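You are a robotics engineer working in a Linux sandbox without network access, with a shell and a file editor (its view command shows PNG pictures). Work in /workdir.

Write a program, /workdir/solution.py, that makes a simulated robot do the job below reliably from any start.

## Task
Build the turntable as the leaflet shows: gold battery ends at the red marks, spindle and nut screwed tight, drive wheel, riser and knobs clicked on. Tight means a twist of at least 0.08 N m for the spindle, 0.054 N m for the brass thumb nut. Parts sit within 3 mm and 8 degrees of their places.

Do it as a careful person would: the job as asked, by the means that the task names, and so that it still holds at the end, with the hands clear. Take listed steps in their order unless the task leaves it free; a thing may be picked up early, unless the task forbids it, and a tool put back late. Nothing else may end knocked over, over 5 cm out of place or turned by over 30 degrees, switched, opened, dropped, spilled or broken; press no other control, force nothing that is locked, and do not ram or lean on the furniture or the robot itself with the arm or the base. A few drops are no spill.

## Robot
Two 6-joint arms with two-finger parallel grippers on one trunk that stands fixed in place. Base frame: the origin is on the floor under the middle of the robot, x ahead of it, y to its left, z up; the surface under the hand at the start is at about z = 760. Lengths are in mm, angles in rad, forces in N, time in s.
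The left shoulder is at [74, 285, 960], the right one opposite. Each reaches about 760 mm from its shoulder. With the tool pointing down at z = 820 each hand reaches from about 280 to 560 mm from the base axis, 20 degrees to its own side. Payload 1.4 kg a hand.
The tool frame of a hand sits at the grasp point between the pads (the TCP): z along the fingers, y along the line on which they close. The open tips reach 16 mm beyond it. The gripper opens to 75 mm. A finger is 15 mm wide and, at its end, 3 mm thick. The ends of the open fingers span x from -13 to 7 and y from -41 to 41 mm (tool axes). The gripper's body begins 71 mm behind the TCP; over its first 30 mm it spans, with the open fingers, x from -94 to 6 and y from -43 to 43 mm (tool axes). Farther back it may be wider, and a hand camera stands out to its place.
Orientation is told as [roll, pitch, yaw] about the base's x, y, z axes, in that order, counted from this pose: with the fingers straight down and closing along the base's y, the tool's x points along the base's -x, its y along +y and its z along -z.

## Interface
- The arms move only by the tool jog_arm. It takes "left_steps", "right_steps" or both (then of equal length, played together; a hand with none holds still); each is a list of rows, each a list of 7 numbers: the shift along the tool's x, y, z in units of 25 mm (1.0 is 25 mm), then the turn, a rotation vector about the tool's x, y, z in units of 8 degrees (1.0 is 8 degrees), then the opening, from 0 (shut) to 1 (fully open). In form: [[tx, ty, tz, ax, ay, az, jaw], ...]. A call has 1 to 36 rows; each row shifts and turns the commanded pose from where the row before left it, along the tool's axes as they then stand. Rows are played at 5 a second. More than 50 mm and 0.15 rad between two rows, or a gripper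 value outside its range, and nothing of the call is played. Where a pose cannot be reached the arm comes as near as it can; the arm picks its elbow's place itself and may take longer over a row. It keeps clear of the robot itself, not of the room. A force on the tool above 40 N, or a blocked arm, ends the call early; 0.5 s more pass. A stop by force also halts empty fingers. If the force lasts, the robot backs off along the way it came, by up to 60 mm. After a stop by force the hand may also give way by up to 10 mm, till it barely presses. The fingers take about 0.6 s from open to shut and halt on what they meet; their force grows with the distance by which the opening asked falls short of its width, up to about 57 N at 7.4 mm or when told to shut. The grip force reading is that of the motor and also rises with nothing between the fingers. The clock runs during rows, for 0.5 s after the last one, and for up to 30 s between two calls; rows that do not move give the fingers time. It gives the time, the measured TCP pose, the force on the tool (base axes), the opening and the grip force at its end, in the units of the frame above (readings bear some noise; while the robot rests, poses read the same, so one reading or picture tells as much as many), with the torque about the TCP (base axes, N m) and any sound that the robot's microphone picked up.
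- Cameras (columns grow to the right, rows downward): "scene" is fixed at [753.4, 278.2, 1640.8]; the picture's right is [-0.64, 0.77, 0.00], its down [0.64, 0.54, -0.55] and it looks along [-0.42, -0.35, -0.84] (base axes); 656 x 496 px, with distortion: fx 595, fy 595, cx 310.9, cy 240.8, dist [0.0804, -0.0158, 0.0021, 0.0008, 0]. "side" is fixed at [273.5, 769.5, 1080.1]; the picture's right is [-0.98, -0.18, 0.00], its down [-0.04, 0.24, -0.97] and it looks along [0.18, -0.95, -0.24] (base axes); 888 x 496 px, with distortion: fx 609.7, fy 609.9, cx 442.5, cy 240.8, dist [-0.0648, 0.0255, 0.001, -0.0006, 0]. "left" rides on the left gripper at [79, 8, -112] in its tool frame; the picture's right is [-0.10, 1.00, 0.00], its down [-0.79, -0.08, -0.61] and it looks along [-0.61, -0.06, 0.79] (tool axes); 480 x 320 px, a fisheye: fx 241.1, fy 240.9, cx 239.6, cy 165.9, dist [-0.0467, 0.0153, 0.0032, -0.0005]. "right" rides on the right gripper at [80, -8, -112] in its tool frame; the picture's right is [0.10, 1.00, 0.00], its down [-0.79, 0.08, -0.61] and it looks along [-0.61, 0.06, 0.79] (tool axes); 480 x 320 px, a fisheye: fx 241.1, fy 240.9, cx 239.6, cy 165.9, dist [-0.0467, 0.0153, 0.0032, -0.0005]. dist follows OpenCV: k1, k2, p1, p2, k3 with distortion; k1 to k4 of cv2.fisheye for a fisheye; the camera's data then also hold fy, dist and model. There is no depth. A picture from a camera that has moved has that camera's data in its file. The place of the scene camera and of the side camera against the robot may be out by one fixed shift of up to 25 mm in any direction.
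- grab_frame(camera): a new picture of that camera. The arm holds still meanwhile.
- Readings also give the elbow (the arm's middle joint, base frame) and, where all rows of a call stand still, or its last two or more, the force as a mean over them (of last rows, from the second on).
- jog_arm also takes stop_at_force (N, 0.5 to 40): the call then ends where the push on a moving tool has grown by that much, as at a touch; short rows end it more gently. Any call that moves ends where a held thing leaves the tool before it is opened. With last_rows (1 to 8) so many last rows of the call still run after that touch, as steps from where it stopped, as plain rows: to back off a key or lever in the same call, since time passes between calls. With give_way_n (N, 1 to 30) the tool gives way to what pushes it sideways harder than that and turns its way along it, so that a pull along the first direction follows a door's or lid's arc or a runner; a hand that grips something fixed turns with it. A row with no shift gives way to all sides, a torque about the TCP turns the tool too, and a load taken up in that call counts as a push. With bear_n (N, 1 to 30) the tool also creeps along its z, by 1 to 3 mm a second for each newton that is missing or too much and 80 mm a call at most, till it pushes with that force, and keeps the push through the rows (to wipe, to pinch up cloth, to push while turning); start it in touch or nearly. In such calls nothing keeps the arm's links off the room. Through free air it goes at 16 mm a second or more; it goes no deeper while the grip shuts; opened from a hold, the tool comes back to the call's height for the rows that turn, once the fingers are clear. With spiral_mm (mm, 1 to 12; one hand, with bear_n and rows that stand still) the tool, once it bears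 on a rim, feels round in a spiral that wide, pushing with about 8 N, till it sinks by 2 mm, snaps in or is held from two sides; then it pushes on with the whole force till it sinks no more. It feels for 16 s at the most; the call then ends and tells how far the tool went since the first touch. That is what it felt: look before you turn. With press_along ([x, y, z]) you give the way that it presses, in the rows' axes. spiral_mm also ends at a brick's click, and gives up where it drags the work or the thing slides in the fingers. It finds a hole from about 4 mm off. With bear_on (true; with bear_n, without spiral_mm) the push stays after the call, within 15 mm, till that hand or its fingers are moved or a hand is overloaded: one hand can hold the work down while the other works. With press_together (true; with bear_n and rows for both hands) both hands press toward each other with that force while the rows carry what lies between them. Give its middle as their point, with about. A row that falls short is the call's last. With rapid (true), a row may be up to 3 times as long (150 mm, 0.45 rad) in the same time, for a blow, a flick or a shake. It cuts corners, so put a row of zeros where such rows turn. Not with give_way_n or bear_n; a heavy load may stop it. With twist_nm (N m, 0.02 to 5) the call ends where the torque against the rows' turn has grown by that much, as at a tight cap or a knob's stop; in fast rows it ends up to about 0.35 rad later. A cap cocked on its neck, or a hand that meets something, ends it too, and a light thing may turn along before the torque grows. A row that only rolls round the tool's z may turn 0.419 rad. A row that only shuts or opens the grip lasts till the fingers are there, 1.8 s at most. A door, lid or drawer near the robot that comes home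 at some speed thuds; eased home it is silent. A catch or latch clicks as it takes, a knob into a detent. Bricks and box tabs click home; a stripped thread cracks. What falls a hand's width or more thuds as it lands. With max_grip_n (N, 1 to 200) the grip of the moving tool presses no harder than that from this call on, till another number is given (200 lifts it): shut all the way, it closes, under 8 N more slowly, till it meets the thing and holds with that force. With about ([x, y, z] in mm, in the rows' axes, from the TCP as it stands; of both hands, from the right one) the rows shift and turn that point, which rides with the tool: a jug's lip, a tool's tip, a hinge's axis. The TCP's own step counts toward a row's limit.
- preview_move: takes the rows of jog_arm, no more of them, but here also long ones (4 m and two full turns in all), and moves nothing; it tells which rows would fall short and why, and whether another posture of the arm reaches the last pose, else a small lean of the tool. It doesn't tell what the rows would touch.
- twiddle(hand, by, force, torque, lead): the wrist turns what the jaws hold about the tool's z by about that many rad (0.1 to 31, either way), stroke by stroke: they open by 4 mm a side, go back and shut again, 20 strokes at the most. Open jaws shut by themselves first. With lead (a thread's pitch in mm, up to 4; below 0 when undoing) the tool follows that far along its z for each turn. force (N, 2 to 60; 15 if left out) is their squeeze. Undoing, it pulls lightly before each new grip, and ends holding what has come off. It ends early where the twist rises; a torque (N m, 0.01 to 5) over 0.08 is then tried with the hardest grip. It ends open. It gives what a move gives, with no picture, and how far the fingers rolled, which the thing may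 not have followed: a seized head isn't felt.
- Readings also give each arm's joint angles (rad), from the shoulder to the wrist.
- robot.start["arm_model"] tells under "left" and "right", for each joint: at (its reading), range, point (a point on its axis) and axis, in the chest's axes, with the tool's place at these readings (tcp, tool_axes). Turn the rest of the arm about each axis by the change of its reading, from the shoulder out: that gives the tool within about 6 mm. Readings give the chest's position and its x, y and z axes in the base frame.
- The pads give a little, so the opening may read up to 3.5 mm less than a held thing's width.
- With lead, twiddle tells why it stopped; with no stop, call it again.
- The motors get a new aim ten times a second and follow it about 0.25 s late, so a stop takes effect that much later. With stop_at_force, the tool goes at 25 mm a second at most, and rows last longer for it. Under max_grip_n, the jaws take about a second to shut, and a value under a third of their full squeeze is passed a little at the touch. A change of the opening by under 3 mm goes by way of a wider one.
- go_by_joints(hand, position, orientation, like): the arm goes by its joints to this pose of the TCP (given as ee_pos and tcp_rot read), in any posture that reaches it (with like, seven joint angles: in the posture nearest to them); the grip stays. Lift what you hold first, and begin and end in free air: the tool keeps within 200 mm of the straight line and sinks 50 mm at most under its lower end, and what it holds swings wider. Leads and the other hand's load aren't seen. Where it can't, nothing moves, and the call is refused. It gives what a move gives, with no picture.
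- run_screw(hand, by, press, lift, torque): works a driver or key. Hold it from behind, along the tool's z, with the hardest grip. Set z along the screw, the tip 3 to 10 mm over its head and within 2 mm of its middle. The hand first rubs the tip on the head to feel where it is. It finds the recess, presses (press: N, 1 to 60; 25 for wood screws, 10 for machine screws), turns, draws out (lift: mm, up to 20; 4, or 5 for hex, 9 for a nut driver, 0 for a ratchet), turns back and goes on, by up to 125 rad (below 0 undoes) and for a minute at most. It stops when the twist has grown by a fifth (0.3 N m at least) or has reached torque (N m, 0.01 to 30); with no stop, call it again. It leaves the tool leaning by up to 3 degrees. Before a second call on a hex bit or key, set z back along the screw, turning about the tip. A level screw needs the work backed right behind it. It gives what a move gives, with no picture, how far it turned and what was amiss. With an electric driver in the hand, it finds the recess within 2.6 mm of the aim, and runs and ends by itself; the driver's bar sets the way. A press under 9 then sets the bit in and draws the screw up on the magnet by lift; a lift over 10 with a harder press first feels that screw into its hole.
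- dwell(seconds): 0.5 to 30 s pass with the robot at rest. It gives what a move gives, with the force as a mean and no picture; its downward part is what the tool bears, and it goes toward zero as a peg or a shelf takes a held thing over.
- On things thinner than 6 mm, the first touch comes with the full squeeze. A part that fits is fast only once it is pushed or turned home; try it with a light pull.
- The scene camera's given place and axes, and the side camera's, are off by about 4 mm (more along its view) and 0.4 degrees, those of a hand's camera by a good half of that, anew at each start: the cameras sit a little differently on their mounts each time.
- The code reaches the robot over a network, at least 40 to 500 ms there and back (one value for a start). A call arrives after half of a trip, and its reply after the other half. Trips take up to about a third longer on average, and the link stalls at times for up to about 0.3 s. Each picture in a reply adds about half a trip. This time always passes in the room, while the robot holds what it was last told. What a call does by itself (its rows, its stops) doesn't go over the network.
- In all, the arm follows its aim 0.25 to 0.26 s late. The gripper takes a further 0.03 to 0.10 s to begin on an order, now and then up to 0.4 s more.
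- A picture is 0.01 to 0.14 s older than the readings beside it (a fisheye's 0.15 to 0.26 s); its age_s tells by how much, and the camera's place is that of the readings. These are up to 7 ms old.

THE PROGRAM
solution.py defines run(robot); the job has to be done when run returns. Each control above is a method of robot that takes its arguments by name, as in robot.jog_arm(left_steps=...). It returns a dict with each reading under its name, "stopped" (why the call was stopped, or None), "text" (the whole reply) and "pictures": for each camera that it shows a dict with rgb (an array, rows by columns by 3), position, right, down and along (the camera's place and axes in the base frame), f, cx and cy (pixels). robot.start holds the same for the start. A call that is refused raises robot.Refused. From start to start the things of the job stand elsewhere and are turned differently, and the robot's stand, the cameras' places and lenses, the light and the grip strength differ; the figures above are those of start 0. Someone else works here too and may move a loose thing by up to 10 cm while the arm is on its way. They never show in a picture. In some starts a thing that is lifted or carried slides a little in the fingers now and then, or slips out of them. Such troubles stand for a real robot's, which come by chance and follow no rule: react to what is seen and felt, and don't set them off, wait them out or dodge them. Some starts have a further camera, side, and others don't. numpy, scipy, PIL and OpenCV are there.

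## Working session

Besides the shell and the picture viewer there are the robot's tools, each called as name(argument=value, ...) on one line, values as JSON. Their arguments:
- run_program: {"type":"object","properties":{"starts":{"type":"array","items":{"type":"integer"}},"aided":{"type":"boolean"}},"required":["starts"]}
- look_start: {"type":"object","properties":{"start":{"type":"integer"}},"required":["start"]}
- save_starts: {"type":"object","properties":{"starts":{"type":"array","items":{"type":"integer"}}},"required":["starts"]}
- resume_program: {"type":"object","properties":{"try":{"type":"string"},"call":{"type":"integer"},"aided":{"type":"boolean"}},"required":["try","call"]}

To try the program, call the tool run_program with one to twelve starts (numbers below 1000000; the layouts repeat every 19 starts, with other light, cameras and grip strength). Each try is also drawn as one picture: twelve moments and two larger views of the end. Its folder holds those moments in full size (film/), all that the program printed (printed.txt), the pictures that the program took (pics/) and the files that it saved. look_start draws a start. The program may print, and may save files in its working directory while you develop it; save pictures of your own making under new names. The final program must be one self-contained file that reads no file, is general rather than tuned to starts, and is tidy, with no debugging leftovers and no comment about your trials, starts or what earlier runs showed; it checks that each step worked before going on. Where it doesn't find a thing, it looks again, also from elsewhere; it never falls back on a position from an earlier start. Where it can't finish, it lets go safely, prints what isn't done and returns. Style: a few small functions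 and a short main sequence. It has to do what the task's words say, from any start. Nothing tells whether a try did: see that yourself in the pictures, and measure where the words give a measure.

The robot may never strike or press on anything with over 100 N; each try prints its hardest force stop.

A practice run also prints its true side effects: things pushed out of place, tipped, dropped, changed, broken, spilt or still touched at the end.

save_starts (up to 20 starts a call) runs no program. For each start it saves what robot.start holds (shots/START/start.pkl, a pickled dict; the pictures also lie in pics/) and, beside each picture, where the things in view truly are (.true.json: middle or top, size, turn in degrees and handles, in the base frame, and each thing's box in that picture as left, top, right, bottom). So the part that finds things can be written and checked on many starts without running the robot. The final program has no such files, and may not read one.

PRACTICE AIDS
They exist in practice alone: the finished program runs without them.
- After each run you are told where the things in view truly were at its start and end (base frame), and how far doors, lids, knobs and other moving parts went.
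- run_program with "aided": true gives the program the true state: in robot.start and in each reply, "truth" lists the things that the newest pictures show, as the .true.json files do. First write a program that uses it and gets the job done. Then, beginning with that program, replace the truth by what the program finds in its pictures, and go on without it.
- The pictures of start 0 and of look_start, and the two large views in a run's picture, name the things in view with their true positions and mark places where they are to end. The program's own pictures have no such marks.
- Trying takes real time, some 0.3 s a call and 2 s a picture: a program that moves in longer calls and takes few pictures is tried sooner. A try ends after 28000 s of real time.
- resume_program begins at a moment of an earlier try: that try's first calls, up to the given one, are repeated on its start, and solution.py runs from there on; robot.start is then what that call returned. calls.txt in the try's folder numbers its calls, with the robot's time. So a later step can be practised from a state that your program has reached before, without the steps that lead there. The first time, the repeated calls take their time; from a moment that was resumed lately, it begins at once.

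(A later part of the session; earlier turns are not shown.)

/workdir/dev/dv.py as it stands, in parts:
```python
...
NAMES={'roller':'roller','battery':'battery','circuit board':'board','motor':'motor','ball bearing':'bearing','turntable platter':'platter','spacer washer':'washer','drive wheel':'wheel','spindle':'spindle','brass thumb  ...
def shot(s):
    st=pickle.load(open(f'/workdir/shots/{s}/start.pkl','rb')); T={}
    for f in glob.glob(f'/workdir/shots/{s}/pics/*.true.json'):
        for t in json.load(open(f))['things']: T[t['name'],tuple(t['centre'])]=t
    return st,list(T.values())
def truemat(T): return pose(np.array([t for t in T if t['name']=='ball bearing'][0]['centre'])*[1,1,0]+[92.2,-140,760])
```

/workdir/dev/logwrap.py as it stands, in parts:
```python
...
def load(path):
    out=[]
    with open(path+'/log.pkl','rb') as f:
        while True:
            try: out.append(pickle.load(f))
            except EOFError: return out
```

```bash
cd /workdir && cat src/c_kit.py src/d_arm.py src/e_bench.py
```

```text
from b_vision import *


# ---------------------------------------------------------------- the kit

TABLE_TOP, MAT_TOP, FLOOR = 760, 9, 19
LYING = spin(Y, 90)
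ROLLER_STANDS = [pose((81.5, y, 22.5)) @ LYING for y in (-142, -198, -254, -310)]
BATTERY_STANDS = [pose((-72.7, y, 18.7)) @ LYING for y in (-141, -193)]
SPINDLE_STAND = pose((7.4, -252, 11))


def forks(frame, foot, top, apart, colour):
    """The two notched uprights that carry a roller's axle."""
    return [box(span(x, 2.6), ys, zs, colour, frame) for x in (apart, -apart) for ys, zs in
            (((-5.8, 5.8), (foot, top - 5.5)), ((2.7, 5.8), (top - 5.5, top)), ((-5.8, -2.7), (top - 5.5, top)))]


def cradle(x, y, foot, top, apart, colour):
    """The four ribs that hold a battery."""
    return [box(span(x + along, 5.5), span(y + aside, 2.6), (foot, top), colour)
            for along in (18, -18) for aside in (apart, -apart)]


def make_mat(frame):
    solids = [box((-118.3, 116.9), span(0.4, 694.8), (8, MAT_TOP), GREEN),
              box((-118.9, 117.5), span(0.4, 696), (0, 8), WOOD),
              box(span(7.7, 12), span(-312, 47), (MAT_TOP, 18), WOOD),
              Tube(7.9, MAT_TOP, 22, WOOD, 4.1, *SPINDLE_STAND[:2, 3])]
    solids += [Tube(6, MAT_TOP, 17, WOOD, x=-92.2, y=y) for y in (140, 195)]
    for stand in ROLLER_STANDS:
        solids += forks(pose(stand[:3, 3] * (1, 1, 0)), MAT_TOP, 27, 7.5, WOOD)
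    for stand in BATTERY_STANDS:
        solids += cradle(*stand[:2, 3], MAT_TOP, 17, 10, WOOD)
    return Thing("mat", solids, frame)


def make_base(frame):
    solids = [Tube(85.8, 14.1, 28.9, WHITE, 82.8), Tube(83.8, 15, FLOOR, WHITE),
              box((-120, -84), (-47.9, 47.9), (14.1, 27.6), WHITE),
              Tube(10.7, FLOOR, 30.5, BRASS, 5), Tube(15.3, FLOOR, 24.8, BLACK, 12.4, x=60),
              box(span(-50, 9.6), span(0, 47.4), (FLOOR, 26.2), BLACK)]
    for side in (1, -1):
        solids += [Tube(5.3, FLOOR, FLOOR + 0.1, RED, x=-19 * side, y=54 * side),
                   Tube(2.7, 27.6, 38.1, STEEL, x=-101, y=24 * side), *cradle(0, 36 * side, FLOOR, 26.4, 9, BLACK)]
        solids += [box(span(x, 1), span(36 * side, 10), (FLOOR, 33.5), WHITE) for x in (26.2, -26.2)]
    for angle in (45, 135, 225, 315):
        solids += forks(spin(Z, angle) @ pose(58 * X), FLOOR, 39.8, 7.1, BLACK)
    return Thing("base", solids, frame)


class Part(Thing):
    """A part, built round its own z. It is gripped across `width`: a part that stands with the fingertips
    down to `grip` over its foot, a part that lies (`grip` is None) at its middle."""

    def __init__(self, name, solids, width, grip=None, stand=None):
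        super().__init__(name, solids, None)
        self.width, self.grip, self.stand = width, grip, stand


def make_parts():
    roller = [Tube(10.8, -4.1, 4.1, ORANGE), Tube(1.6, -13, 13, STEEL)]
    battery = [Tube(6.7, -24.2, 10.6, BLACK), Tube(6.7, 10.6, 24.2, BRASS)]
    board = [box(span(0, 1.6), span(0, 39.6), (0, 25), PINE), box((-4, 0), (-15, -8), (12, 21), BLUE),
             box((-3, 0), (2, 14), (11, 21), BLACK)]
    hexagon = Block([apply(spin(Z, angle), (11, 0, z)) for angle in range(0, 360, 60) for z in (10.7, 21)], STEEL)
    bearing = [Tube(10.8, 0, 7, STEEL, 4), Tube(9, 6, 7.1, RED, 6)]
    platter = [Tube(78.7, 0, 13.6, SLATE), Tube(19.6, 13.6, 25.6, BLACK, 4.2)]
    motor = [Tube(11.7, 0, 5, RED), Tube(11.7, 5, 15.6, STEEL), Tube(1.3, 15.6, 25, STEEL)]
    return [*(Part("roller", roller, 22, stand=stand) for stand in ROLLER_STANDS),
            *(Part("battery", battery, 14, stand=stand) for stand in BATTERY_STANDS),
            Part("board", board, 40, 12, pose((7.7, -312, 11))),
            Part("bearing", bearing, 22, 0, pose((-92.2, 140, 17))),
            Part("washer", [Tube(9.8, 0, 4, BLUE, 4)], 20, -2, pose((-92.2, 195, 17))),
            Part("platter", platter, 40, 16),
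            Part("riser", [Tube(24.5, 0, 35, WHITE), Tube(21.9, 30, 35.1, SLATE)], 49, 18),
            Part("wheel", [Tube(14.6, 0, 9.4, BLACK), Tube(9.9, 8, 9.5, YELLOW)], 30, 2),
            Part("nut", [Tube(11.9, 0, 12, BRASS, 4.2)], 24, 3),
            Part("motor", motor, 24, 8),
            Part("spindle", [hexagon, Tube(3.9, 0, 60, STEEL)], 8, 38),
            *(Part("knob", [Tube(9.3, 0, 15, GREY)], 19, 4) for _ in range(2))]
from c_kit import *


# ---------------------------------------------------------------- the arms

AXES = np.array([Z, Y, Y, Y, X, Z])
LINKS = np.array([(20, 0, 0), (0, 0, 264), (245, 0, 60), (0, 0, -74), (0, 0, 0), (-44, 0, -166.3)])
LOWEST, HIGHEST = np.radians([(-100, -15, -68, -175, -85, -115), (100, 115, 70, -5, 85, 115)])
STIFFNESS = np.array([80, 80, 80, 10, 10, 10]) * 1000.0
LAG = np.radians([0.3, 0.7, 0.45, 0.33, 0.33, 0.35])
DOWN, TIP, OPEN = spin(Y, 180), 16, 75


def forward(joints):
    """The tool's pose, from the shoulder."""
    frame = np.eye(4)
    for axis, link, angle in zip(AXES, LINKS, joints):
        frame = frame @ pose(turn=axis * angle)
        frame[:3, 3] += frame[:3, :3] @ link
    return frame @ DOWN


def backward(frames):
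    """The joint angles for tool poses from the shoulder; the elbow is stretched for those too far away."""
    axes = frames[..., :3, :3] @ DOWN[:3, :3]
    x, y, z = np.moveaxis(frames[..., :3, 3] - axes @ LINKS[5], -1, 0)
    heading = np.arctan2(y, x)
    turned = (axes[..., 0, :] + 1j * axes[..., 1, :]) * np.exp(-1j * heading)[..., None]
    pitch = np.arctan2(turned.real[..., 2], axes[..., 2, 2])
    wrist = z + 1j * (np.hypot(x, y) - LINKS[0, 0]) - LINKS[3, 2] * np.exp(1j * pitch)
    upper, fore = LINKS[1, 2], LINKS[2, 2] + 1j * LINKS[2, 0]
    bend = np.arccos(np.clip((abs(wrist) ** 2 - upper ** 2 - abs(fore) ** 2) / (2 * upper * abs(fore)), -1, 1))
    shoulder, elbow = np.angle(wrist / (upper + abs(fore) * np.exp(1j * bend))), bend - np.angle(fore)
    return np.stack([heading, shoulder, elbow, pitch - shoulder - elbow, -np.arcsin(turned.imag[..., 2].clip(-1, 1)),
                     np.arctan2(turned.imag[..., 0], turned.imag[..., 1])], -1)


def rates(function, values):
    """The twist of a pose for a unit change in each of the values that it depends on."""
    frame = function(values)
    return np.transpose([twist_between(frame, function(values + step)) for step in np.eye(len(values)) * 1e-5]) / 1e-5


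@functools.cache
def make_hand(gap, whole=False):
    """The gripper at this opening, in the tool's axes: what its own camera sees of it, or the whole."""
    cuts = [(TIP, 5.7, -6, 0, 2.7), (-8, 6.8, -25, 0.7, 6.5), (-18, 6.9, -33.5, 1.2, 9.5),
            (-45, 7.1, -58.5, 2.6, 20.7), (-62, 7.3, -78, 3.5, 26.5)]
    solids = [Block([(x, side * (gap / 2 + y), z) for z, front, back, inner, outer in pair
                     for x in (front, back) for y in (inner, outer)], BLACK)
              for side in (1, -1) for pair in zip(cuts, cuts[1:])]
    solids.append(box((-100, 10), span(0, max(gap + 54, 84)), (-72, -62), BLACK))
    solids.append(box((-94, 10), (-43, 43), (-100, -72), BLACK))
    if whole:
        solids += [Tube(32, -200, -100, BLACK, x=-44), box((-14, 70), (-12, 12), (-128, -116), BLACK),
                   Block([(x, y, z) for x, z in ((70, -122), (88, -104), (106, -122), (88, -140)) for y in (-21, 21)], BLACK)]
    return Thing("hand", solids)


class Mishap(Exception):
    """A step did not go as it should."""


class Arm:
    """One arm. Its readings are off; `error` holds what its camera has shown about that: for each joint
    an offset, a play that changes as it moves and a sag that grows with its angle, and the shoulder's shift."""

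    PLAY = np.radians([0.08, 0.08, 0.1, 0.2, 0.2, 0.2])

    def __init__(self, robot, side):
        self.robot, self.side, self.sign = robot, side, 1 if side == "left" else -1
        self.shoulder = np.add(robot.start["chest position"], (60, 300 * self.sign, 0))
        self.home = backward(pose((215, 120 * self.sign, 70)) @ DOWN)
        self.error = np.zeros(21)
        self.doubt = np.diag(np.r_[np.radians([3, 1, 1, 4, 4, 4]), self.PLAY, [0.003] * 3, 0.02, 0.02, 0.003, 35, 35, 12] ** 2)
        self.note(robot.start)
        self.aim, self.seen_at, self.opening = self.joints, self.joints, OPEN
        self.mount = self.told_mount = inverse(self.frame) @ Picture(robot.start["pictures"][side]).told
        self.mount_twists = []

    def note(self, reply):
        turn = Rotation.from_euler("xyz", reply[f"{self.side}_tcp_rot"]).as_matrix()
        self.joints = backward(pose(reply[f"{self.side}_ee_pos"] - self.shoulder, turn) @ DOWN)
        self.force = np.array(reply.get(f"{self.side}_mean force", reply[f"{self.side}_wrist_force"]))
        self.gap, self.reply = reply[f"{self.side}_finger_gap"], reply

    # Where the tool truly is.

    @staticmethod
    def gearing(error):
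        leverage = np.eye(6)
        leverage[2, 1] = leverage[3, 1:3] = 1
        return np.eye(6) + error[12:18, None] * leverage

    def tool(self, joints, error=None):
        error = self.error if error is None else error
        return pose(self.shoulder + error[18:]) @ forward(self.gearing(error) @ joints + error[:6] + error[6:12])

    @property
    def frame(self):
        return self.tool(self.joints)

    def solve(self, frames):
        joints = backward(pose(-self.shoulder - self.error[18:]) @ frames)
        return (joints - self.error[:6] - self.error[6:12]) @ np.linalg.inv(self.gearing(self.error)).T

    def slack(self, frames):
        """By how many degrees the joints stay within their ranges at these tool poses."""
        joints = self.solve(frames)
        return np.degrees(np.minimum(joints - LOWEST, HIGHEST - joints).min(-1))

    # The hand's camera.

    def fit_mount(self, data):
        """Find how the camera sits on its mount from where it sees the fingers."""
        picture, hand = Picture(data), make_hand(round(self.gap))
        picture.frame, picture.blind[215:] = self.told_mount, 1
        shifts = shifts_within(8, 8, 8, 2)
        picture.frame = inverse(shifts[Edges(picture, [hand], spacing=4).scores(shifts, 1.5).argmax()]) @ picture.frame
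        edges = Edges(picture, [hand])
        edges.align({picture: doubt(2, 0.2)}, (4, 3, 2))
        if edges.share() > 0.6:
            self.mount_twists.append(twist_between(self.told_mount, picture.frame))
            self.mount = nudged(self.told_mount, np.median(self.mount_twists, axis=0))

    def picture(self):
        """A new picture, with the covariance of the pose it is believed to be taken from."""
        data = self.robot.grab_frame(camera=self.side)["pictures"][self.side]
        if self.opening == OPEN and len(self.mount_twists) < 7:
            self.fit_mount(data)
        picture = Picture(data)
        picture.frame = self.mount
        picture.cover(make_hand(round(self.gap)))
        picture.frame = self.frame @ self.mount
        kept = np.ones(21)
        kept[6:12] = 0.8 * np.exp(-2 * np.linalg.norm(self.joints - self.seen_at))
        self.error, self.doubt, self.seen_at = self.error * kept, self.doubt * np.outer(kept, kept), self.joints
        self.doubt[6:12, 6:12] += np.diag(self.PLAY ** 2 * (1 - kept[6] ** 2))
        self.slopes = rates(lambda error: self.tool(self.joints, error) @ self.mount, self.error)
        return picture, self.slopes @ self.doubt @ self.slopes.T

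    def learn(self, camera, before, after):
        """Take in that the last picture put the camera there and narrowed its covariance."""
        gain = self.doubt @ self.slopes.T @ np.linalg.inv(before)
        self.doubt = self.doubt - gain @ (before - after) @ gain.T
        for _ in range(3):
            self.error = self.error + gain @ twist_between(self.frame @ self.mount, camera)

    # Moving.

    def play(self, path, **options):
        """Aim at each of these joint angles in turn, five a second."""
        for first in range(0, len(path), 36):
            aims = [self.aim, *path[first:first + 36]]
            steps = [inverse(forward(start)) @ forward(end) for start, end in zip(aims, aims[1:])]
            rows = [np.r_[step[:3, 3] / 25, np.degrees(turn_of(step)) / 8, self.opening / OPEN].tolist() for step in steps]
            self.note(self.robot.jog_arm(**{f"{self.side}_steps": rows}, **options))
            self.aim = aims[-1]

    def jump(self, joints):
        """Go by the joints to an aim that does not depend on the earlier ones."""
        frame = forward(joints)
        self.note(self.robot.go_by_joints(hand=self.side, position=(self.shoulder + frame[:3, 3]).tolist(),
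                                          orientation=Rotation.from_matrix((frame @ DOWN)[:3, :3]).as_euler("xyz").tolist()))
        self.aim = joints
from d_arm import *


# ---------------------------------------------------------------- finding things

def guess_mat(pictures):
    """The mat's rough pose: a green rectangle with the base on its middle."""
    cell, corner = 6, np.array([0, -800, TABLE_TOP + MAT_TOP])
    ground = corner + cell * np.stack([*np.indices((160, 267)), np.zeros((160, 267))], -1)
    votes = 0
    for picture in pictures:
        pixels = picture.pixels(ground)
        red, green, blue = np.moveaxis(picture.sample(pixels), -1, 0)
        clear = picture.shows(pixels) & (green > 50)
        votes = votes + np.where((green > 1.15 * red) & (green > 1.05 * blue), 1, -0.5) * clear
    best = 0, None
    for angle in sorted(range(-40, 41, 4), key=abs):
        x, y = np.moveaxis((np.stack(np.indices((91, 141)), -1) - (45, 70)) * cell @ spin(Z, angle)[:2, :2], -1, 0)
        shape = 2.0 * ((abs(x) < 118) & (abs(y) < 348) & (np.hypot(x - 17, y) > 86)) - ((abs(x) < 150) & (abs(y) < 400))
        _, score, _, (column, row) = cv2.minMaxLoc(cv2.filter2D(votes, -1, shape, borderType=cv2.BORDER_CONSTANT))
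        if score > best[0]:
            best = score, pose(ground[row, column] - MAT_TOP * Z) @ spin(Z, angle)
    return best[1]


class Bench:
    """What is known of the table: the arms, the mat, the base and the parts."""

    def __init__(self, robot, mat_frame):
        self.arms = [Arm(robot, side) for side in ("left", "right")]
        self.mat, self.base = make_mat(mat_frame), make_base(mat_frame @ pose(16.6 * X))
        self.parts = make_parts()
        for part in self.parts:
            if part.stand is not None:
                part.frame = mat_frame @ part.stand

    def things(self, *but):
        """All whose place is known and that is in no hand."""
        return [thing for thing in (self.mat, self.base, *self.parts)
                if thing.local is not None and thing.carrier not in self.arms and thing not in but]

    def look(self, arm):
        """A picture from the hand's camera, placed by the kit that it shows; corrects the arm and the base."""
        picture, before = arm.picture()
        camera, base = picture.frame, self.base.frame
        for start in self.camera_guesses(picture):
            picture.frame, self.base.frame = start, base
            edges = Edges(picture, self.things(), spacing=5)
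            edges.align({picture: 4 * before}, (9, 6, 4))
            edges = Edges(picture, self.things())
            after = edges.align({picture: before, self.base: doubt((1, 1, 0), (0, 0, 1))})[picture]
            if edges.share() > 0.55:
                arm.learn(picture.frame, before, after)
                picture.share = edges.share()
                return picture
        picture.frame, self.base.frame = camera, base
        raise Mishap("the kit is not where the picture should show it")

    def camera_guesses(self, picture):
        """Where the camera may have been: as believed, or else turned so that the kit's edges match best."""
        believed = picture.frame
        yield believed
        picture.frame = believed
        turns = np.radians(shifts_within(15, 15, 7, 1)[:, :3, 3] * (1, 1, 2))
        motions = np.tile(np.eye(4), (len(turns), 1, 1))
        motions[:, :3, :3] = Rotation.from_rotvec(turns).as_matrix()
        motions = believed @ motions @ inverse(believed)
        scores = Edges(picture, self.things(), spacing=9).scores(motions, 2.5)
        for best in np.argsort(-scores)[:8]:
            yield inverse(motions[best]) @ believed
```

```bash
cd /workdir && cat dev/dv.py dev/logwrap.py dev/t20.py tile.py solution.py; ls start0/pics shots/0 shots/0/pics; cat shots/0/pics/*scene*.true.json | head -c 5000
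```

```text
"""dev helpers"""
import sys; sys.path[:0]=['/workdir/src','/workdir/dev']
import pickle,json,glob,time
from c_kit import *
from model0 import overlay,sheet
from logwrap import load
np.set_printoptions(precision=2,suppress=True,linewidth=190)
NAMES={'roller':'roller','battery':'battery','circuit board':'board','motor':'motor','ball bearing':'bearing','turntable platter':'platter','spacer washer':'washer','drive wheel':'wheel','spindle':'spindle','brass thumb nut':'nut','display riser':'riser','control knob':'knob'}
def shot(s):
    st=pickle.load(open(f'/workdir/shots/{s}/start.pkl','rb')); T={}
    for f in glob.glob(f'/workdir/shots/{s}/pics/*.true.json'):
        for t in json.load(open(f))['things']: T[t['name'],tuple(t['centre'])]=t
    return st,list(T.values())
def truemat(T): return pose(np.array([t for t in T if t['name']=='ball bearing'][0]['centre'])*[1,1,0]+[92.2,-140,760])
import pickle, time, numpy as np
STD={'stopped','text','t','truth','pictures','chest position','chest axes','taken'}|{h+k for h in('left','right') for k in('_ee_pos','_tcp_rot','_wrist_force','_wrist_torque','_finger_gap','_finger_force','_joint angles','_elbow','_mean force'," joints allow a turn about the tool's z of")}
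class Log:
    def __init__(s,robot,verbose=True):
        s._r=robot; s.start=robot.start; s.Refused=robot.Refused; s.n=0; s.verbose=verbose
        s.f=open('log.pkl','wb'); pickle.dump(('start',{},robot.start),s.f); s.f.flush()
    def __getattr__(s,name):
        fn=getattr(s._r,name)
        def call(**k):
            s.n+=1
            r=fn(**k)
            pickle.dump((name,k,r),s.f); s.f.flush()
            ex={a:b for a,b in r.items() if a not in STD}
            if s.verbose and (ex or r['stopped']): print('   #%d %s'%(s.n,name),r['stopped'],ex)
            return r
        return call
def load(path):
    out=[]
    with open(path+'/log.pkl','rb') as f:
        while True:
            try: out.append(pickle.load(f))
            except EOFError: return out
from dv import *
from e_bench import *
class R:
    def grab_frame(s,camera): return s.cur
for d in('006_start12','006_start2','005_start12'):
    L=load('/workdir/runs/'+d); r=R(); r.start=st=L[0][2]
    B=Bench(r,truemat(st['truth'])); print(d); E={}
    tags={x[2]:x[0] for x in pickle.load(open('/workdir/runs/'+d+'/rec.pkl','rb'))} if '006' in d else {}
    for i,(n,k,rep) in enumerate(L):
        if n=='jog_arm':
            for a in B.arms:
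                a.note(rep); a.opening=round(a.gap)
        if n=='grab_frame' and k['camera']!='scene':
            a=B.arms[k['camera']=='right']; r.cur=rep; f=a.frame; t0=time.time()
            try: p=B.look(a); sh=p.share
            except Mishap: sh=0
            e=twist_between(f,a.frame)*[1,1,1,57,57,57]; tag=tags.get(i-1,a.side); E.setdefault(tag,[]).append(e)
            if tag=='press' or len(E[tag])<4 or sh<.65: print(i,tag,a.side,'%.2f'%sh,e,'tip z %.1f'%(apply(a.frame,[0,0,16])[2]-769),a.force[2],'%.2fs'%(time.time()-t0))
    for t,e in E.items(): print(t,len(e),np.sqrt(np.mean(np.square(e[3:]),0)))
    for a in B.arms: print(np.degrees(a.error[:6]),a.error[12:18]*100,a.error[18:],np.array(a.mount_twists)[:,:3].T.round(1).tolist())
#!/usr/bin/env python3
"""tile.py out cols scale img[:x0,y0,x1,y1] ..."""
import sys
from PIL import Image, ImageDraw
out,cols,sc=sys.argv[1],int(sys.argv[2]),float(sys.argv[3])
ims=[]
for a in sys.argv[4:]:
    f,*c=a.split(':'); im=Image.open(f).convert('RGB')
    if c: im=im.crop(tuple(int(v) for v in c[0].split(',')))
    im=im.resize((int(im.width*sc),int(im.height*sc)),Image.BICUBIC)
    ImageDraw.Draw(im).text((2,2),f.split('/')[-1],fill=(255,255,0)); ims.append(im)
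w=max(i.width for i in ims);h=max(i.height for i in ims)
W=Image.new('RGB',(w*cols,h*((len(ims)+cols-1)//cols)))
for j,im in enumerate(ims): W.paste(im,(w*(j%cols),h*(j//cols)))
W.save(out)
import sys; sys.path.insert(0,'/workdir/dev')
from logwrap import Log
from simple import *
import pickle,time
def run(robot):
    t0=time.time()
    robot=Log(robot); S=Simple(robot); h='left'; rec=[]
    T=pose([440,60,870],yt(-25,15)); rpy=Rot.from_matrix(T[:3,:3]@R0).as_euler('xyz')
    r=robot.go_by_joints(hand=h,position=T[:3,3].tolist(),orientation=rpy.tolist()); S.cmd[h]=T; q0=ik(h,T)
    rd=lambda r:ik(h,pose(r[h+'_ee_pos'],rot(r[h+'_tcp_rot'])))
    q=rd(r); print(r['t'],np.degrees(q0-q).round(2))
    rng=np.random.default_rng(0); D=np.radians(1)
    def to(qs,tag,x=None):
        nonlocal q
        r=S.play(h,[fk(h,a) for a in qs],.3); rec.append((tag,x,q,qs,rd(r),r)); q=rd(r)
    for s in(1,-1,1,-1): to([q0+s*D*a for a in(2,4,4,3,2,1,0)],'sym',s)
    for m,name in((np.array([0,0,0,1,1,0]),'45'),(np.array([1,0,1,0,0,0]),'13')):
        for i in range(16):
            s=-np.sign(q-q0)*m; a=rng.uniform(.4,1.3); to([q],'relax'); to([q+s*a*D],'step'+name,s*a)
        for i in range(24):
            s=-np.sign(q-q0)*m; a=rng.uniform(.6,2); to([q,q+s*a*D,q],'pulse'+name,s*a)
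        for i in range(12):
            g=np.where(m,q0+rng.normal(size=6)*.3*D,q); to([g+m*a*D for a in(-1.4,-1.4,.3)],'runup'+name)
        for i in range(12):
            g=np.where(m,q0+rng.normal(size=6)*.3*D,q); to([g+m*a*D for a in(-2,-2,-1,-.2,.3)],'ramp'+name)
    e=np.eye(6)[1]*D
    for i in range(4):
        to([q0-3*e,q0-3*e,q0-2*e,q0-e],'x'); g=q
        for a in(0,.9,1.2,1.5,2): to([g+a*e],'j2',a)
    pickle.dump(rec,open('rec.pkl','wb')); print(t0,time.time()-t0,robot.n)
shots/0:
pics
start.pkl

shots/0/pics:
000_left.json
000_left.png
000_left.true.json
000_right.json
000_right.png
000_right.true.json
000_scene.json
000_scene.png
000_scene.true.json
000_side.json
000_side.png
000_side.true.json

start0/pics:
000_left.json
000_left.png
000_right.json
000_right.png
000_scene.json
000_scene.png
000_side.json
000_side.png
{"time_s": 0.0, "things": [{"name": "roller", "centre": [532.0, -142.0, 783.0], "size": [22.0, 22.0, 26.0], "yaw": -90.0, "tilt": 90, "foot_top_z": [769.0, 796.0], "box": [192, 299, 205, 313]}, {"name": "roller", "centre": [532.0, -198.0, 783.0], "size": [22.0, 22.0, 26.0], "yaw": -90.0, "tilt": 90, "foot_top_z": [769.0, 796.0], "box": [168, 279, 181, 293]}, {"name": "roller", "centre": [532.0, -254.0, 783.0], "size": [22.0, 22.0, 26.0], "yaw": -90.0, "tilt": 90, "foot_top_z": [769.0, 796.0], "box": [144, 260, 158, 273]}, {"name": "roller", "centre": [532.0, -310.0, 783.0], "size": [22.0, 22.0, 26.0], "yaw": -90.0, "tilt": 90, "foot_top_z": [769.0, 796.0], "box": [120, 241, 134, 254]}, {"name": "battery", "centre": [378.0, -141.0, 779.0], "size": [14.0, 14.0, 50.0], "yaw": -90.0, "tilt": 90, "foot_top_z": [771.0, 787.0], "box": [254, 232, 279, 257]}, {"name": "battery", "centre": [378.0, -193.0, 779.0], "size": [14.0, 14.0, 50.0], "yaw": -90.0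, "tilt": 90, "foot_top_z": [771.0, 787.0], "box": [231, 216, 256, 240]}, {"name": "circuit board", "centre": [456.0, -312.0, 784.0], "size": [40.0, 5.0, 26.0], "yaw": -90.0, "tilt": 0, "foot_top_z": [771.0, 797.0], "box": [151, 208, 169, 228]}, {"name": "motor", "centre": [492.0, -431.0, 772.0], "size": [24.0, 24.0, 25.0], "yaw": -37.0, "tilt": 0, "foot_top_z": [760.0, 785.0], "box": [94, 193, 110, 209]}, {"name": "ball bearing", "centre": [358.0, 140.0, 780.0], "size": [22.0, 22.0, 7.0], "yaw": -90.0, "tilt": 0, "foot_top_z": [777.0, 784.0], "box": [403, 328, 419, 343]}, {"name": "turntable platter", "centre": [480.0, 210.0, 782.0], "size": [158.0, 158.0, 26.0], "yaw": -90.0, "tilt": 0, "foot_top_z": [769.0, 795.0], "box": [345, 372, 462, 492]}, {"name": "spacer washer", "centre": [358.0, 195.0, 779.0], "size": [20.0, 20.0, 4.0], "yaw": -90.0, "tilt": 0, "foot_top_z": [777.0, 781.0], "box": [435, 350, 449, 364]}, {"name": "drive wheel", "centre": [458.0, -197.0, 774.0], "size": [30.0, 30.0, 10.0], "yaw": -90.0, "tilt": 0, "foot_top_z": [769.0, 779.0], "box": [199, 250, 219, 267]}, {"name": "spindle", "centre": [411.0, -262.0, 799.0], "size": [19.0, 22.0, 60.0], "yaw": -171.0, "tilt": 0, "foot_top_z": [769.0, 829.0], "box": [194, 200, 207, 223]}, {"name": "brass thumb nut", "centre": [317.0, 164.0, 766.0], "size": [24.0, 24.0, 12.0], "yaw": -115.0, "tilt": 0, "foot_top_z": [760.0, 772.0], "box": [429, 321, 446, 338]}, {"name": "display riser", "centre": [334.0, 288.0, 786.0], "size": [49.0, 49.0, 35.0], "yaw": 95.0, "tilt": 0, "foot_top_z": [769.0, 804.0], "box": [487, 363, 530, 405]}, {"name": "control knob", "centre": [378.0, -250.0, 776.0], "size": [19.0, 19.0, 15.0], "yaw": -90.0, "tilt": 0, "foot_top_z": [769.0, 784.0], "box": [214, 205, 226, 218]}]}
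```

View /workdir/start0/pics/000_scene.png

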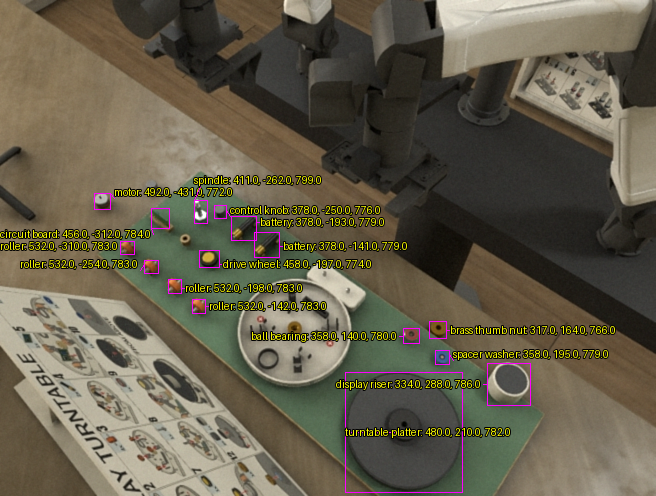

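```bash
cd /workdir && ls runs/005_start12/pics | grep png | tr '\n' ' '; sed -n 1,200p dev/model0.py | grep -n "def overlay" -A22
```

```text
000_left.png 000_right.png 000_scene.png 000_side.png 003_left.png 006_left.png 008_left.png 010_left.png 013_left.png 015_left.png 018_left.png 020_left.png 023_left.png 026_left.png 028_left.png 031_left.png 034_left.png 036_left.png 039_left.png 041_left.png 044_left.png 046_left.png 050_left.png 053_left.png 056_left.png 059_left.png 062_left.png 064_left.png 067_left.png 069_left.png 071_left.png 074_left.png 076_left.png 078_left.png 081_left.png 083_left.png 085_left.png 089_right.png 092_right.png 094_right.png 097_right.png 099_right.png 102_right.png 104_right.png 107_right.png 109_right.png 112_right.png 114_right.png 117_right.png 119_right.png 121_right.png 124_right.png 126_right.png 129_right.png 131_right.png 133_right.png 135_right.png 138_scene.png 71:def overlay(pic,things,sc=3,crop=None,others=()):
72-    e=Edges(pic,things,others,spacing=1); _,uv,n=e.lay()
73-    im=cv2.resize(pic.rgb,None,fx=sc,fy=sc,interpolation=cv2.INTER_CUBIC).clip(0,255).astype(np.uint8)
74-    if len(uv):
75-      off,st=e.measure(uv,n,2)
76-      for p,o,s in zip((uv+.5)*sc-.5,off,st):
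77-        x,y=int(round(p[0])),int(round(p[1])); im[y:y+1+(sc>3),x:x+1+(sc>3)]=(0,255,255) if abs(o)<.8 and s>3 else (255,0,255)
78-    if crop is not None: im=im[crop[1]*sc:crop[3]*sc,crop[0]*sc:crop[2]*sc]
79-    return im
80-def sheet(ims,cols,path='/workdir/v/a.png'):
81-    h=max(i.shape[0] for i in ims);w=max(i.shape[1] for i in ims)
82-    W=np.zeros((h*((len(ims)+cols-1)//cols),w*cols,3),np.uint8)
83-    for j,i in enumerate(ims): W[h*(j//cols):h*(j//cols)+i.shape[0],w*(j%cols):w*(j%cols)+i.shape[1]]=i
84-    cv2.imwrite(path,W[...,::-1])
```

```bash
cd /workdir && python3 - <<'E'
import sys; sys.path.insert(0,'dev')
from dv import *
for s in range(19):
    st,T=shot(s); M=truemat(T)
    print(s,M[:2,3].round(),' '.join('%s(%d,%d,%d%s)'%(NAMES[t['name']][:4],*(np.array(t['centre'][:2])-M[:2,3]),t['foot_top_z'][0]-760,' t%d'%t['tilt'] if t['tilt'] else '') for t in T if NAMES[t['name']] in('motor','platter','wheel','spindle','nut','riser','knob')), list(st['pictures']))
E
```

```text
0 [450.   0.] moto(41,-431,0) plat(29,210,9) whee(7,-197,9) spin(-39,-262,9) nut(-133,164,0) rise(-116,288,9) knob(-72,-250,9) ['scene', 'right', 'left', 'side']
1 [400.  50.] moto(-171,-144,0) plat(29,210,9) whee(-11,-195,9) spin(-25,-290,9) nut(-172,94,0) rise(-164,265,0) knob(-130,-275,0) ['scene', 'right', 'left', 'side']
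2 [400. 100.] moto(-167,-121,0) plat(29,210,9) whee(7,-197,9) spin(7,-252,11) nut(-168,167,0) rise(-111,316,9) knob(-166,-217,0) ['scene', 'right', 'left', 'side']
3 [400. 150.] moto(12,-408,0) plat(31,219,9) whee(34,-191,9) spin(7,-252,11) nut(-178,145,0) rise(-158,258,0) knob(-159,-282,0) ['scene', 'right', 'left', 'side']
4 [400. 100.] moto(-177,-254,0) plat(29,210,9) whee(4,-156,9) spin(-35,-270,9) nut(-133,222,0) rise(-100,408,0) knob(-92,-270,9) ['scene', 'right', 'left', 'side']
5 [550.   0.] moto(-156,-108,0) plat(29,210,9) whee(7,-197,9) spin(-15,-264,9) nut(-165,288,0) rise(-36,368,-2 t13) knob(-145,-162,0) ['scene', 'right', 'left', 'side']
6 [500. 100.] moto(-100,-323,9) plat(29,210,9) whee(7,-197,9) spin(28,-266,9) nut(-135,237,0) rise(-65,427,0) knob(-174,-106,0) ['scene', 'right', 'left', 'side']
7 [400. 150.] moto(-73,-296,9) plat(29,210,9) whee(9,-171,9) spin(33,-207,-1 t99) nut(-142,61,0) rise(-176,260,0) knob(-29,-240,9) ['scene', 'right', 'left', 'side']
8 [450.   0.] moto(-167,-412,0) plat(26,231,9) whee(11,-186,9) spin(-42,-246,9) nut(-90,300,9) rise(-63,369,-2 t13) knob(-117,-279,9) ['scene', 'right', 'left', 'side']
9 [400.   0.] moto(-28,-384,0) plat(29,210,9) whee(7,-197,9) spin(38,-261,9) nut(-145,183,0) rise(-92,256,9) knob(-34,-270,9) ['scene', 'right', 'left', 'side']
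10 [400. 150.] moto(-166,-121,0) plat(29,210,9) whee(14,-186,9) spin(7,-252,11) nut(-92,250,9) rise(-18,331,9) knob(-173,-242,0) ['scene', 'right', 'left', 'side']
11 [450. 100.] moto(-172,-207,0) plat(29,210,9) whee(7,-197,9) spin(38,-272,9) nut(-162,200,0) rise(-26,336,9) knob(-49,-247,9) ['scene', 'right', 'left', 'side']
12 [350. 150.] moto(-157,-14,0) plat(29,210,9) whee(29,-209,9) spin(-23,-279,9) nut(-165,292,0) rise(-23,400,0) knob(-166,-230,0) ['scene', 'right', 'left', 'side']
13 [350. 150.] moto(-132,28,0) plat(41,288,9) whee(7,-197,9) spin(37,-239,9) nut(-140,278,0) rise(-119,410,0) knob(-134,-218,0) ['scene', 'right', 'left', 'side']
14 [500. 150.] moto(-169,-389,0) plat(29,210,9) whee(-7,-171,9) spin(-24,-252,9) nut(-157,85,0) rise(-154,336,0) knob(-146,-239,0) ['scene', 'right', 'left', 'side']
15 [400.   0.] moto(-174,-58,0) plat(29,210,9) whee(34,-197,9) spin(7,-252,11) nut(-134,259,0) rise(-141,392,0) knob(-30,-226,9) ['scene', 'right', 'left', 'side']
16 [450. 100.] moto(-166,-324,0) plat(29,210,9) whee(21,-190,9) spin(-25,-273,9) nut(-172,185,0) rise(-87,367,-2 t14) knob(-168,-210,0) ['scene', 'right', 'left', 'side']
17 [400. 200.] moto(-167,-423,0) plat(29,210,9) whee(8,-210,9) spin(-33,-289,9) nut(-159,139,0) rise(-123,363,-1 t12) knob(-117,-236,9) ['scene', 'right', 'left', 'side']
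18 [450.  50.] moto(-150,-64,0) plat(-18,319,9) whee(24,-190,9) spin(-32,-246,9) nut(-158,261,0) rise(-166,391,0) knob(-117,-243,9) ['scene', 'right', 'left', 'side']
```

```bash
cd /workdir && P=runs/005_start12/pics; ./tile.py v/a.png 3 1 $P/010_left.png $P/020_left.png $P/028_left.png $P/039_left.png $P/056_left.png $P/069_left.png $P/092_right.png $P/099_right.png $P/107_right.png $P/114_right.png $P/121_right.png $P/131_right.png
```

```text
(no output)
```

View /workdir/v/a.png

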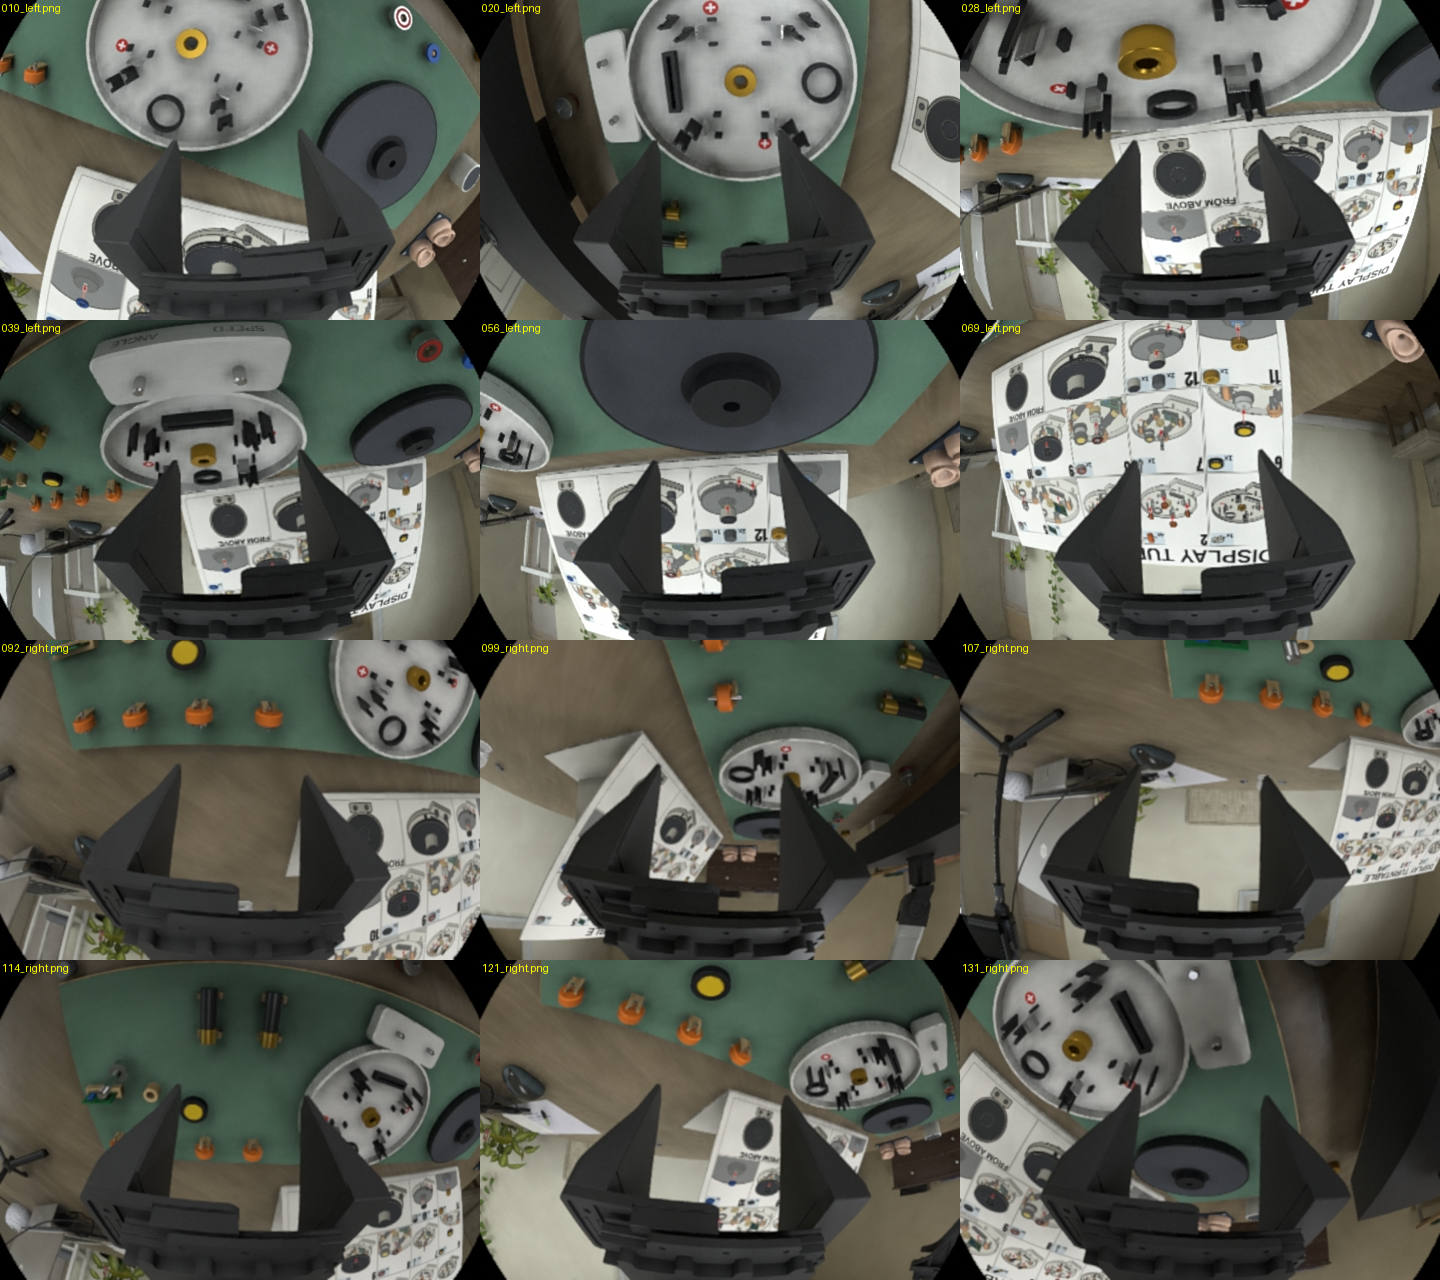

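```bash
cd /workdir && python3 - <<'E'
import sys; sys.path.insert(0,'dev')
from dv import *
for s in(0,5,9):
    R=pickle.load(open(f'runs/007_start{s}/rec.pkl','rb'))
    for name,js in(('step45',(3,4)),('step13',(0,2))):
        for j in js:
            D=sorted((abs(x[j]),np.degrees(q1[j]-q0[j])*np.sign(x[j])) for t,x,q0,qs,q1,r in R if t==name)
            print(s,j,' '.join('%.2f:%.2f'%d for d in D))
    print([ (x,round(np.degrees(q1[1]-q0[1]),2)) for t,x,q0,qs,q1,r in R if t=='j2'].__repr__().replace('np.float64',''))
print(R[-1][-1]['text'])
E
```

```text
0 3 0.40:0.13 0.41:0.05 0.43:-0.00 0.44:0.02 0.56:0.46 0.64:0.47 0.89:0.51 0.95:0.43 0.97:0.66 1.06:0.56 1.06:0.21 1.13:0.46 1.13:0.85 1.17:0.99 1.22:0.64 1.24:0.89
0 4 0.40:-0.02 0.41:0.14 0.43:0.23 0.44:0.10 0.56:0.24 0.64:0.45 0.89:0.40 0.95:0.47 0.97:0.58 1.06:0.51 1.06:0.44 1.13:0.71 1.13:0.78 1.17:0.78 1.22:1.00 1.24:0.90
0 0 0.41:0.13 0.48:0.24 0.57:0.22 0.57:0.13 0.69:0.30 0.87:0.47 0.87:0.61 0.91:0.54 0.91:0.34 0.92:0.47 0.93:0.75 1.01:0.48 1.10:0.47 1.22:0.79 1.28:0.69 1.28:0.99
0 2 0.41:0.04 0.48:0.05 0.57:0.20 0.57:-0.00 0.69:0.61 0.87:0.21 0.87:0.08 0.91:0.53 0.91:0.07 0.92:0.22 0.93:0.43 1.01:0.43 1.10:0.62 1.22:0.72 1.28:1.22 1.28:1.06
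[(0, (-0.04)), (0.9, (0.39)), (1.2, (0.01)), (1.5, (0.68)), (2, (0.13)), (0, (-0.03)), (0.9, (0.15)), (1.2, (0.22)), (1.5, (0.42)), (2, (0.46)), (0, (0.01)), (0.9, (0.35)), (1.2, (0.51)), (1.5, (-0.02)), (2, (0.32)), (0, (0.03)), (0.9, (0.58)), (1.2, (0.14)), (1.5, (0.35)), (2, (0.24))]
5 3 0.40:0.24 0.41:0.11 0.43:0.19 0.44:-0.12 0.56:0.30 0.64:0.30 0.89:0.50 0.95:-0.00 0.97:0.68 1.06:0.89 1.06:0.95 1.13:1.00 1.13:0.76 1.17:1.07 1.22:0.75 1.24:0.86
5 4 0.40:0.07 0.41:0.03 0.43:-0.03 0.44:0.05 0.56:0.09 0.64:0.25 0.89:0.47 0.95:0.65 0.97:0.40 1.06:0.56 1.06:0.61 1.13:0.84 1.13:0.64 1.17:0.75 1.22:0.73 1.24:0.76
5 0 0.41:0.13 0.48:0.32 0.57:0.16 0.57:0.28 0.69:0.24 0.87:0.46 0.87:0.47 0.91:0.46 0.91:0.95 0.92:0.80 0.93:0.55 1.01:0.59 1.10:0.50 1.22:0.93 1.28:1.15 1.28:0.79
5 2 0.41:0.00 0.48:0.15 0.57:0.15 0.57:0.08 0.69:0.07 0.87:0.38 0.87:0.68 0.91:0.57 0.91:0.51 0.92:0.44 0.93:1.00 1.01:0.77 1.10:1.22 1.22:0.81 1.28:1.08 1.28:0.33
[(0, (-0.05)), (0.9, (0.06)), (1.2, (0.46)), (1.5, (0.37)), (2, (0.46)), (0, (-0.01)), (0.9, (0.31)), (1.2, (0.05)), (1.5, (0.42)), (2, (0.83)), (0, (0.01)), (0.9, (-0.0)), (1.2, (0.27)), (1.5, (0.69)), (2, (0.37)), (0, (0.03)), (0.9, (0.14)), (1.2, (0.38)), (1.5, (0.14)), (2, (0.41))]Traceback (most recent call last):
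  File "<stdin>", line 4, in <module>
FileNotFoundError: [Errno 2] No such file or directory: 'runs/007_start9/rec.pkl'
```

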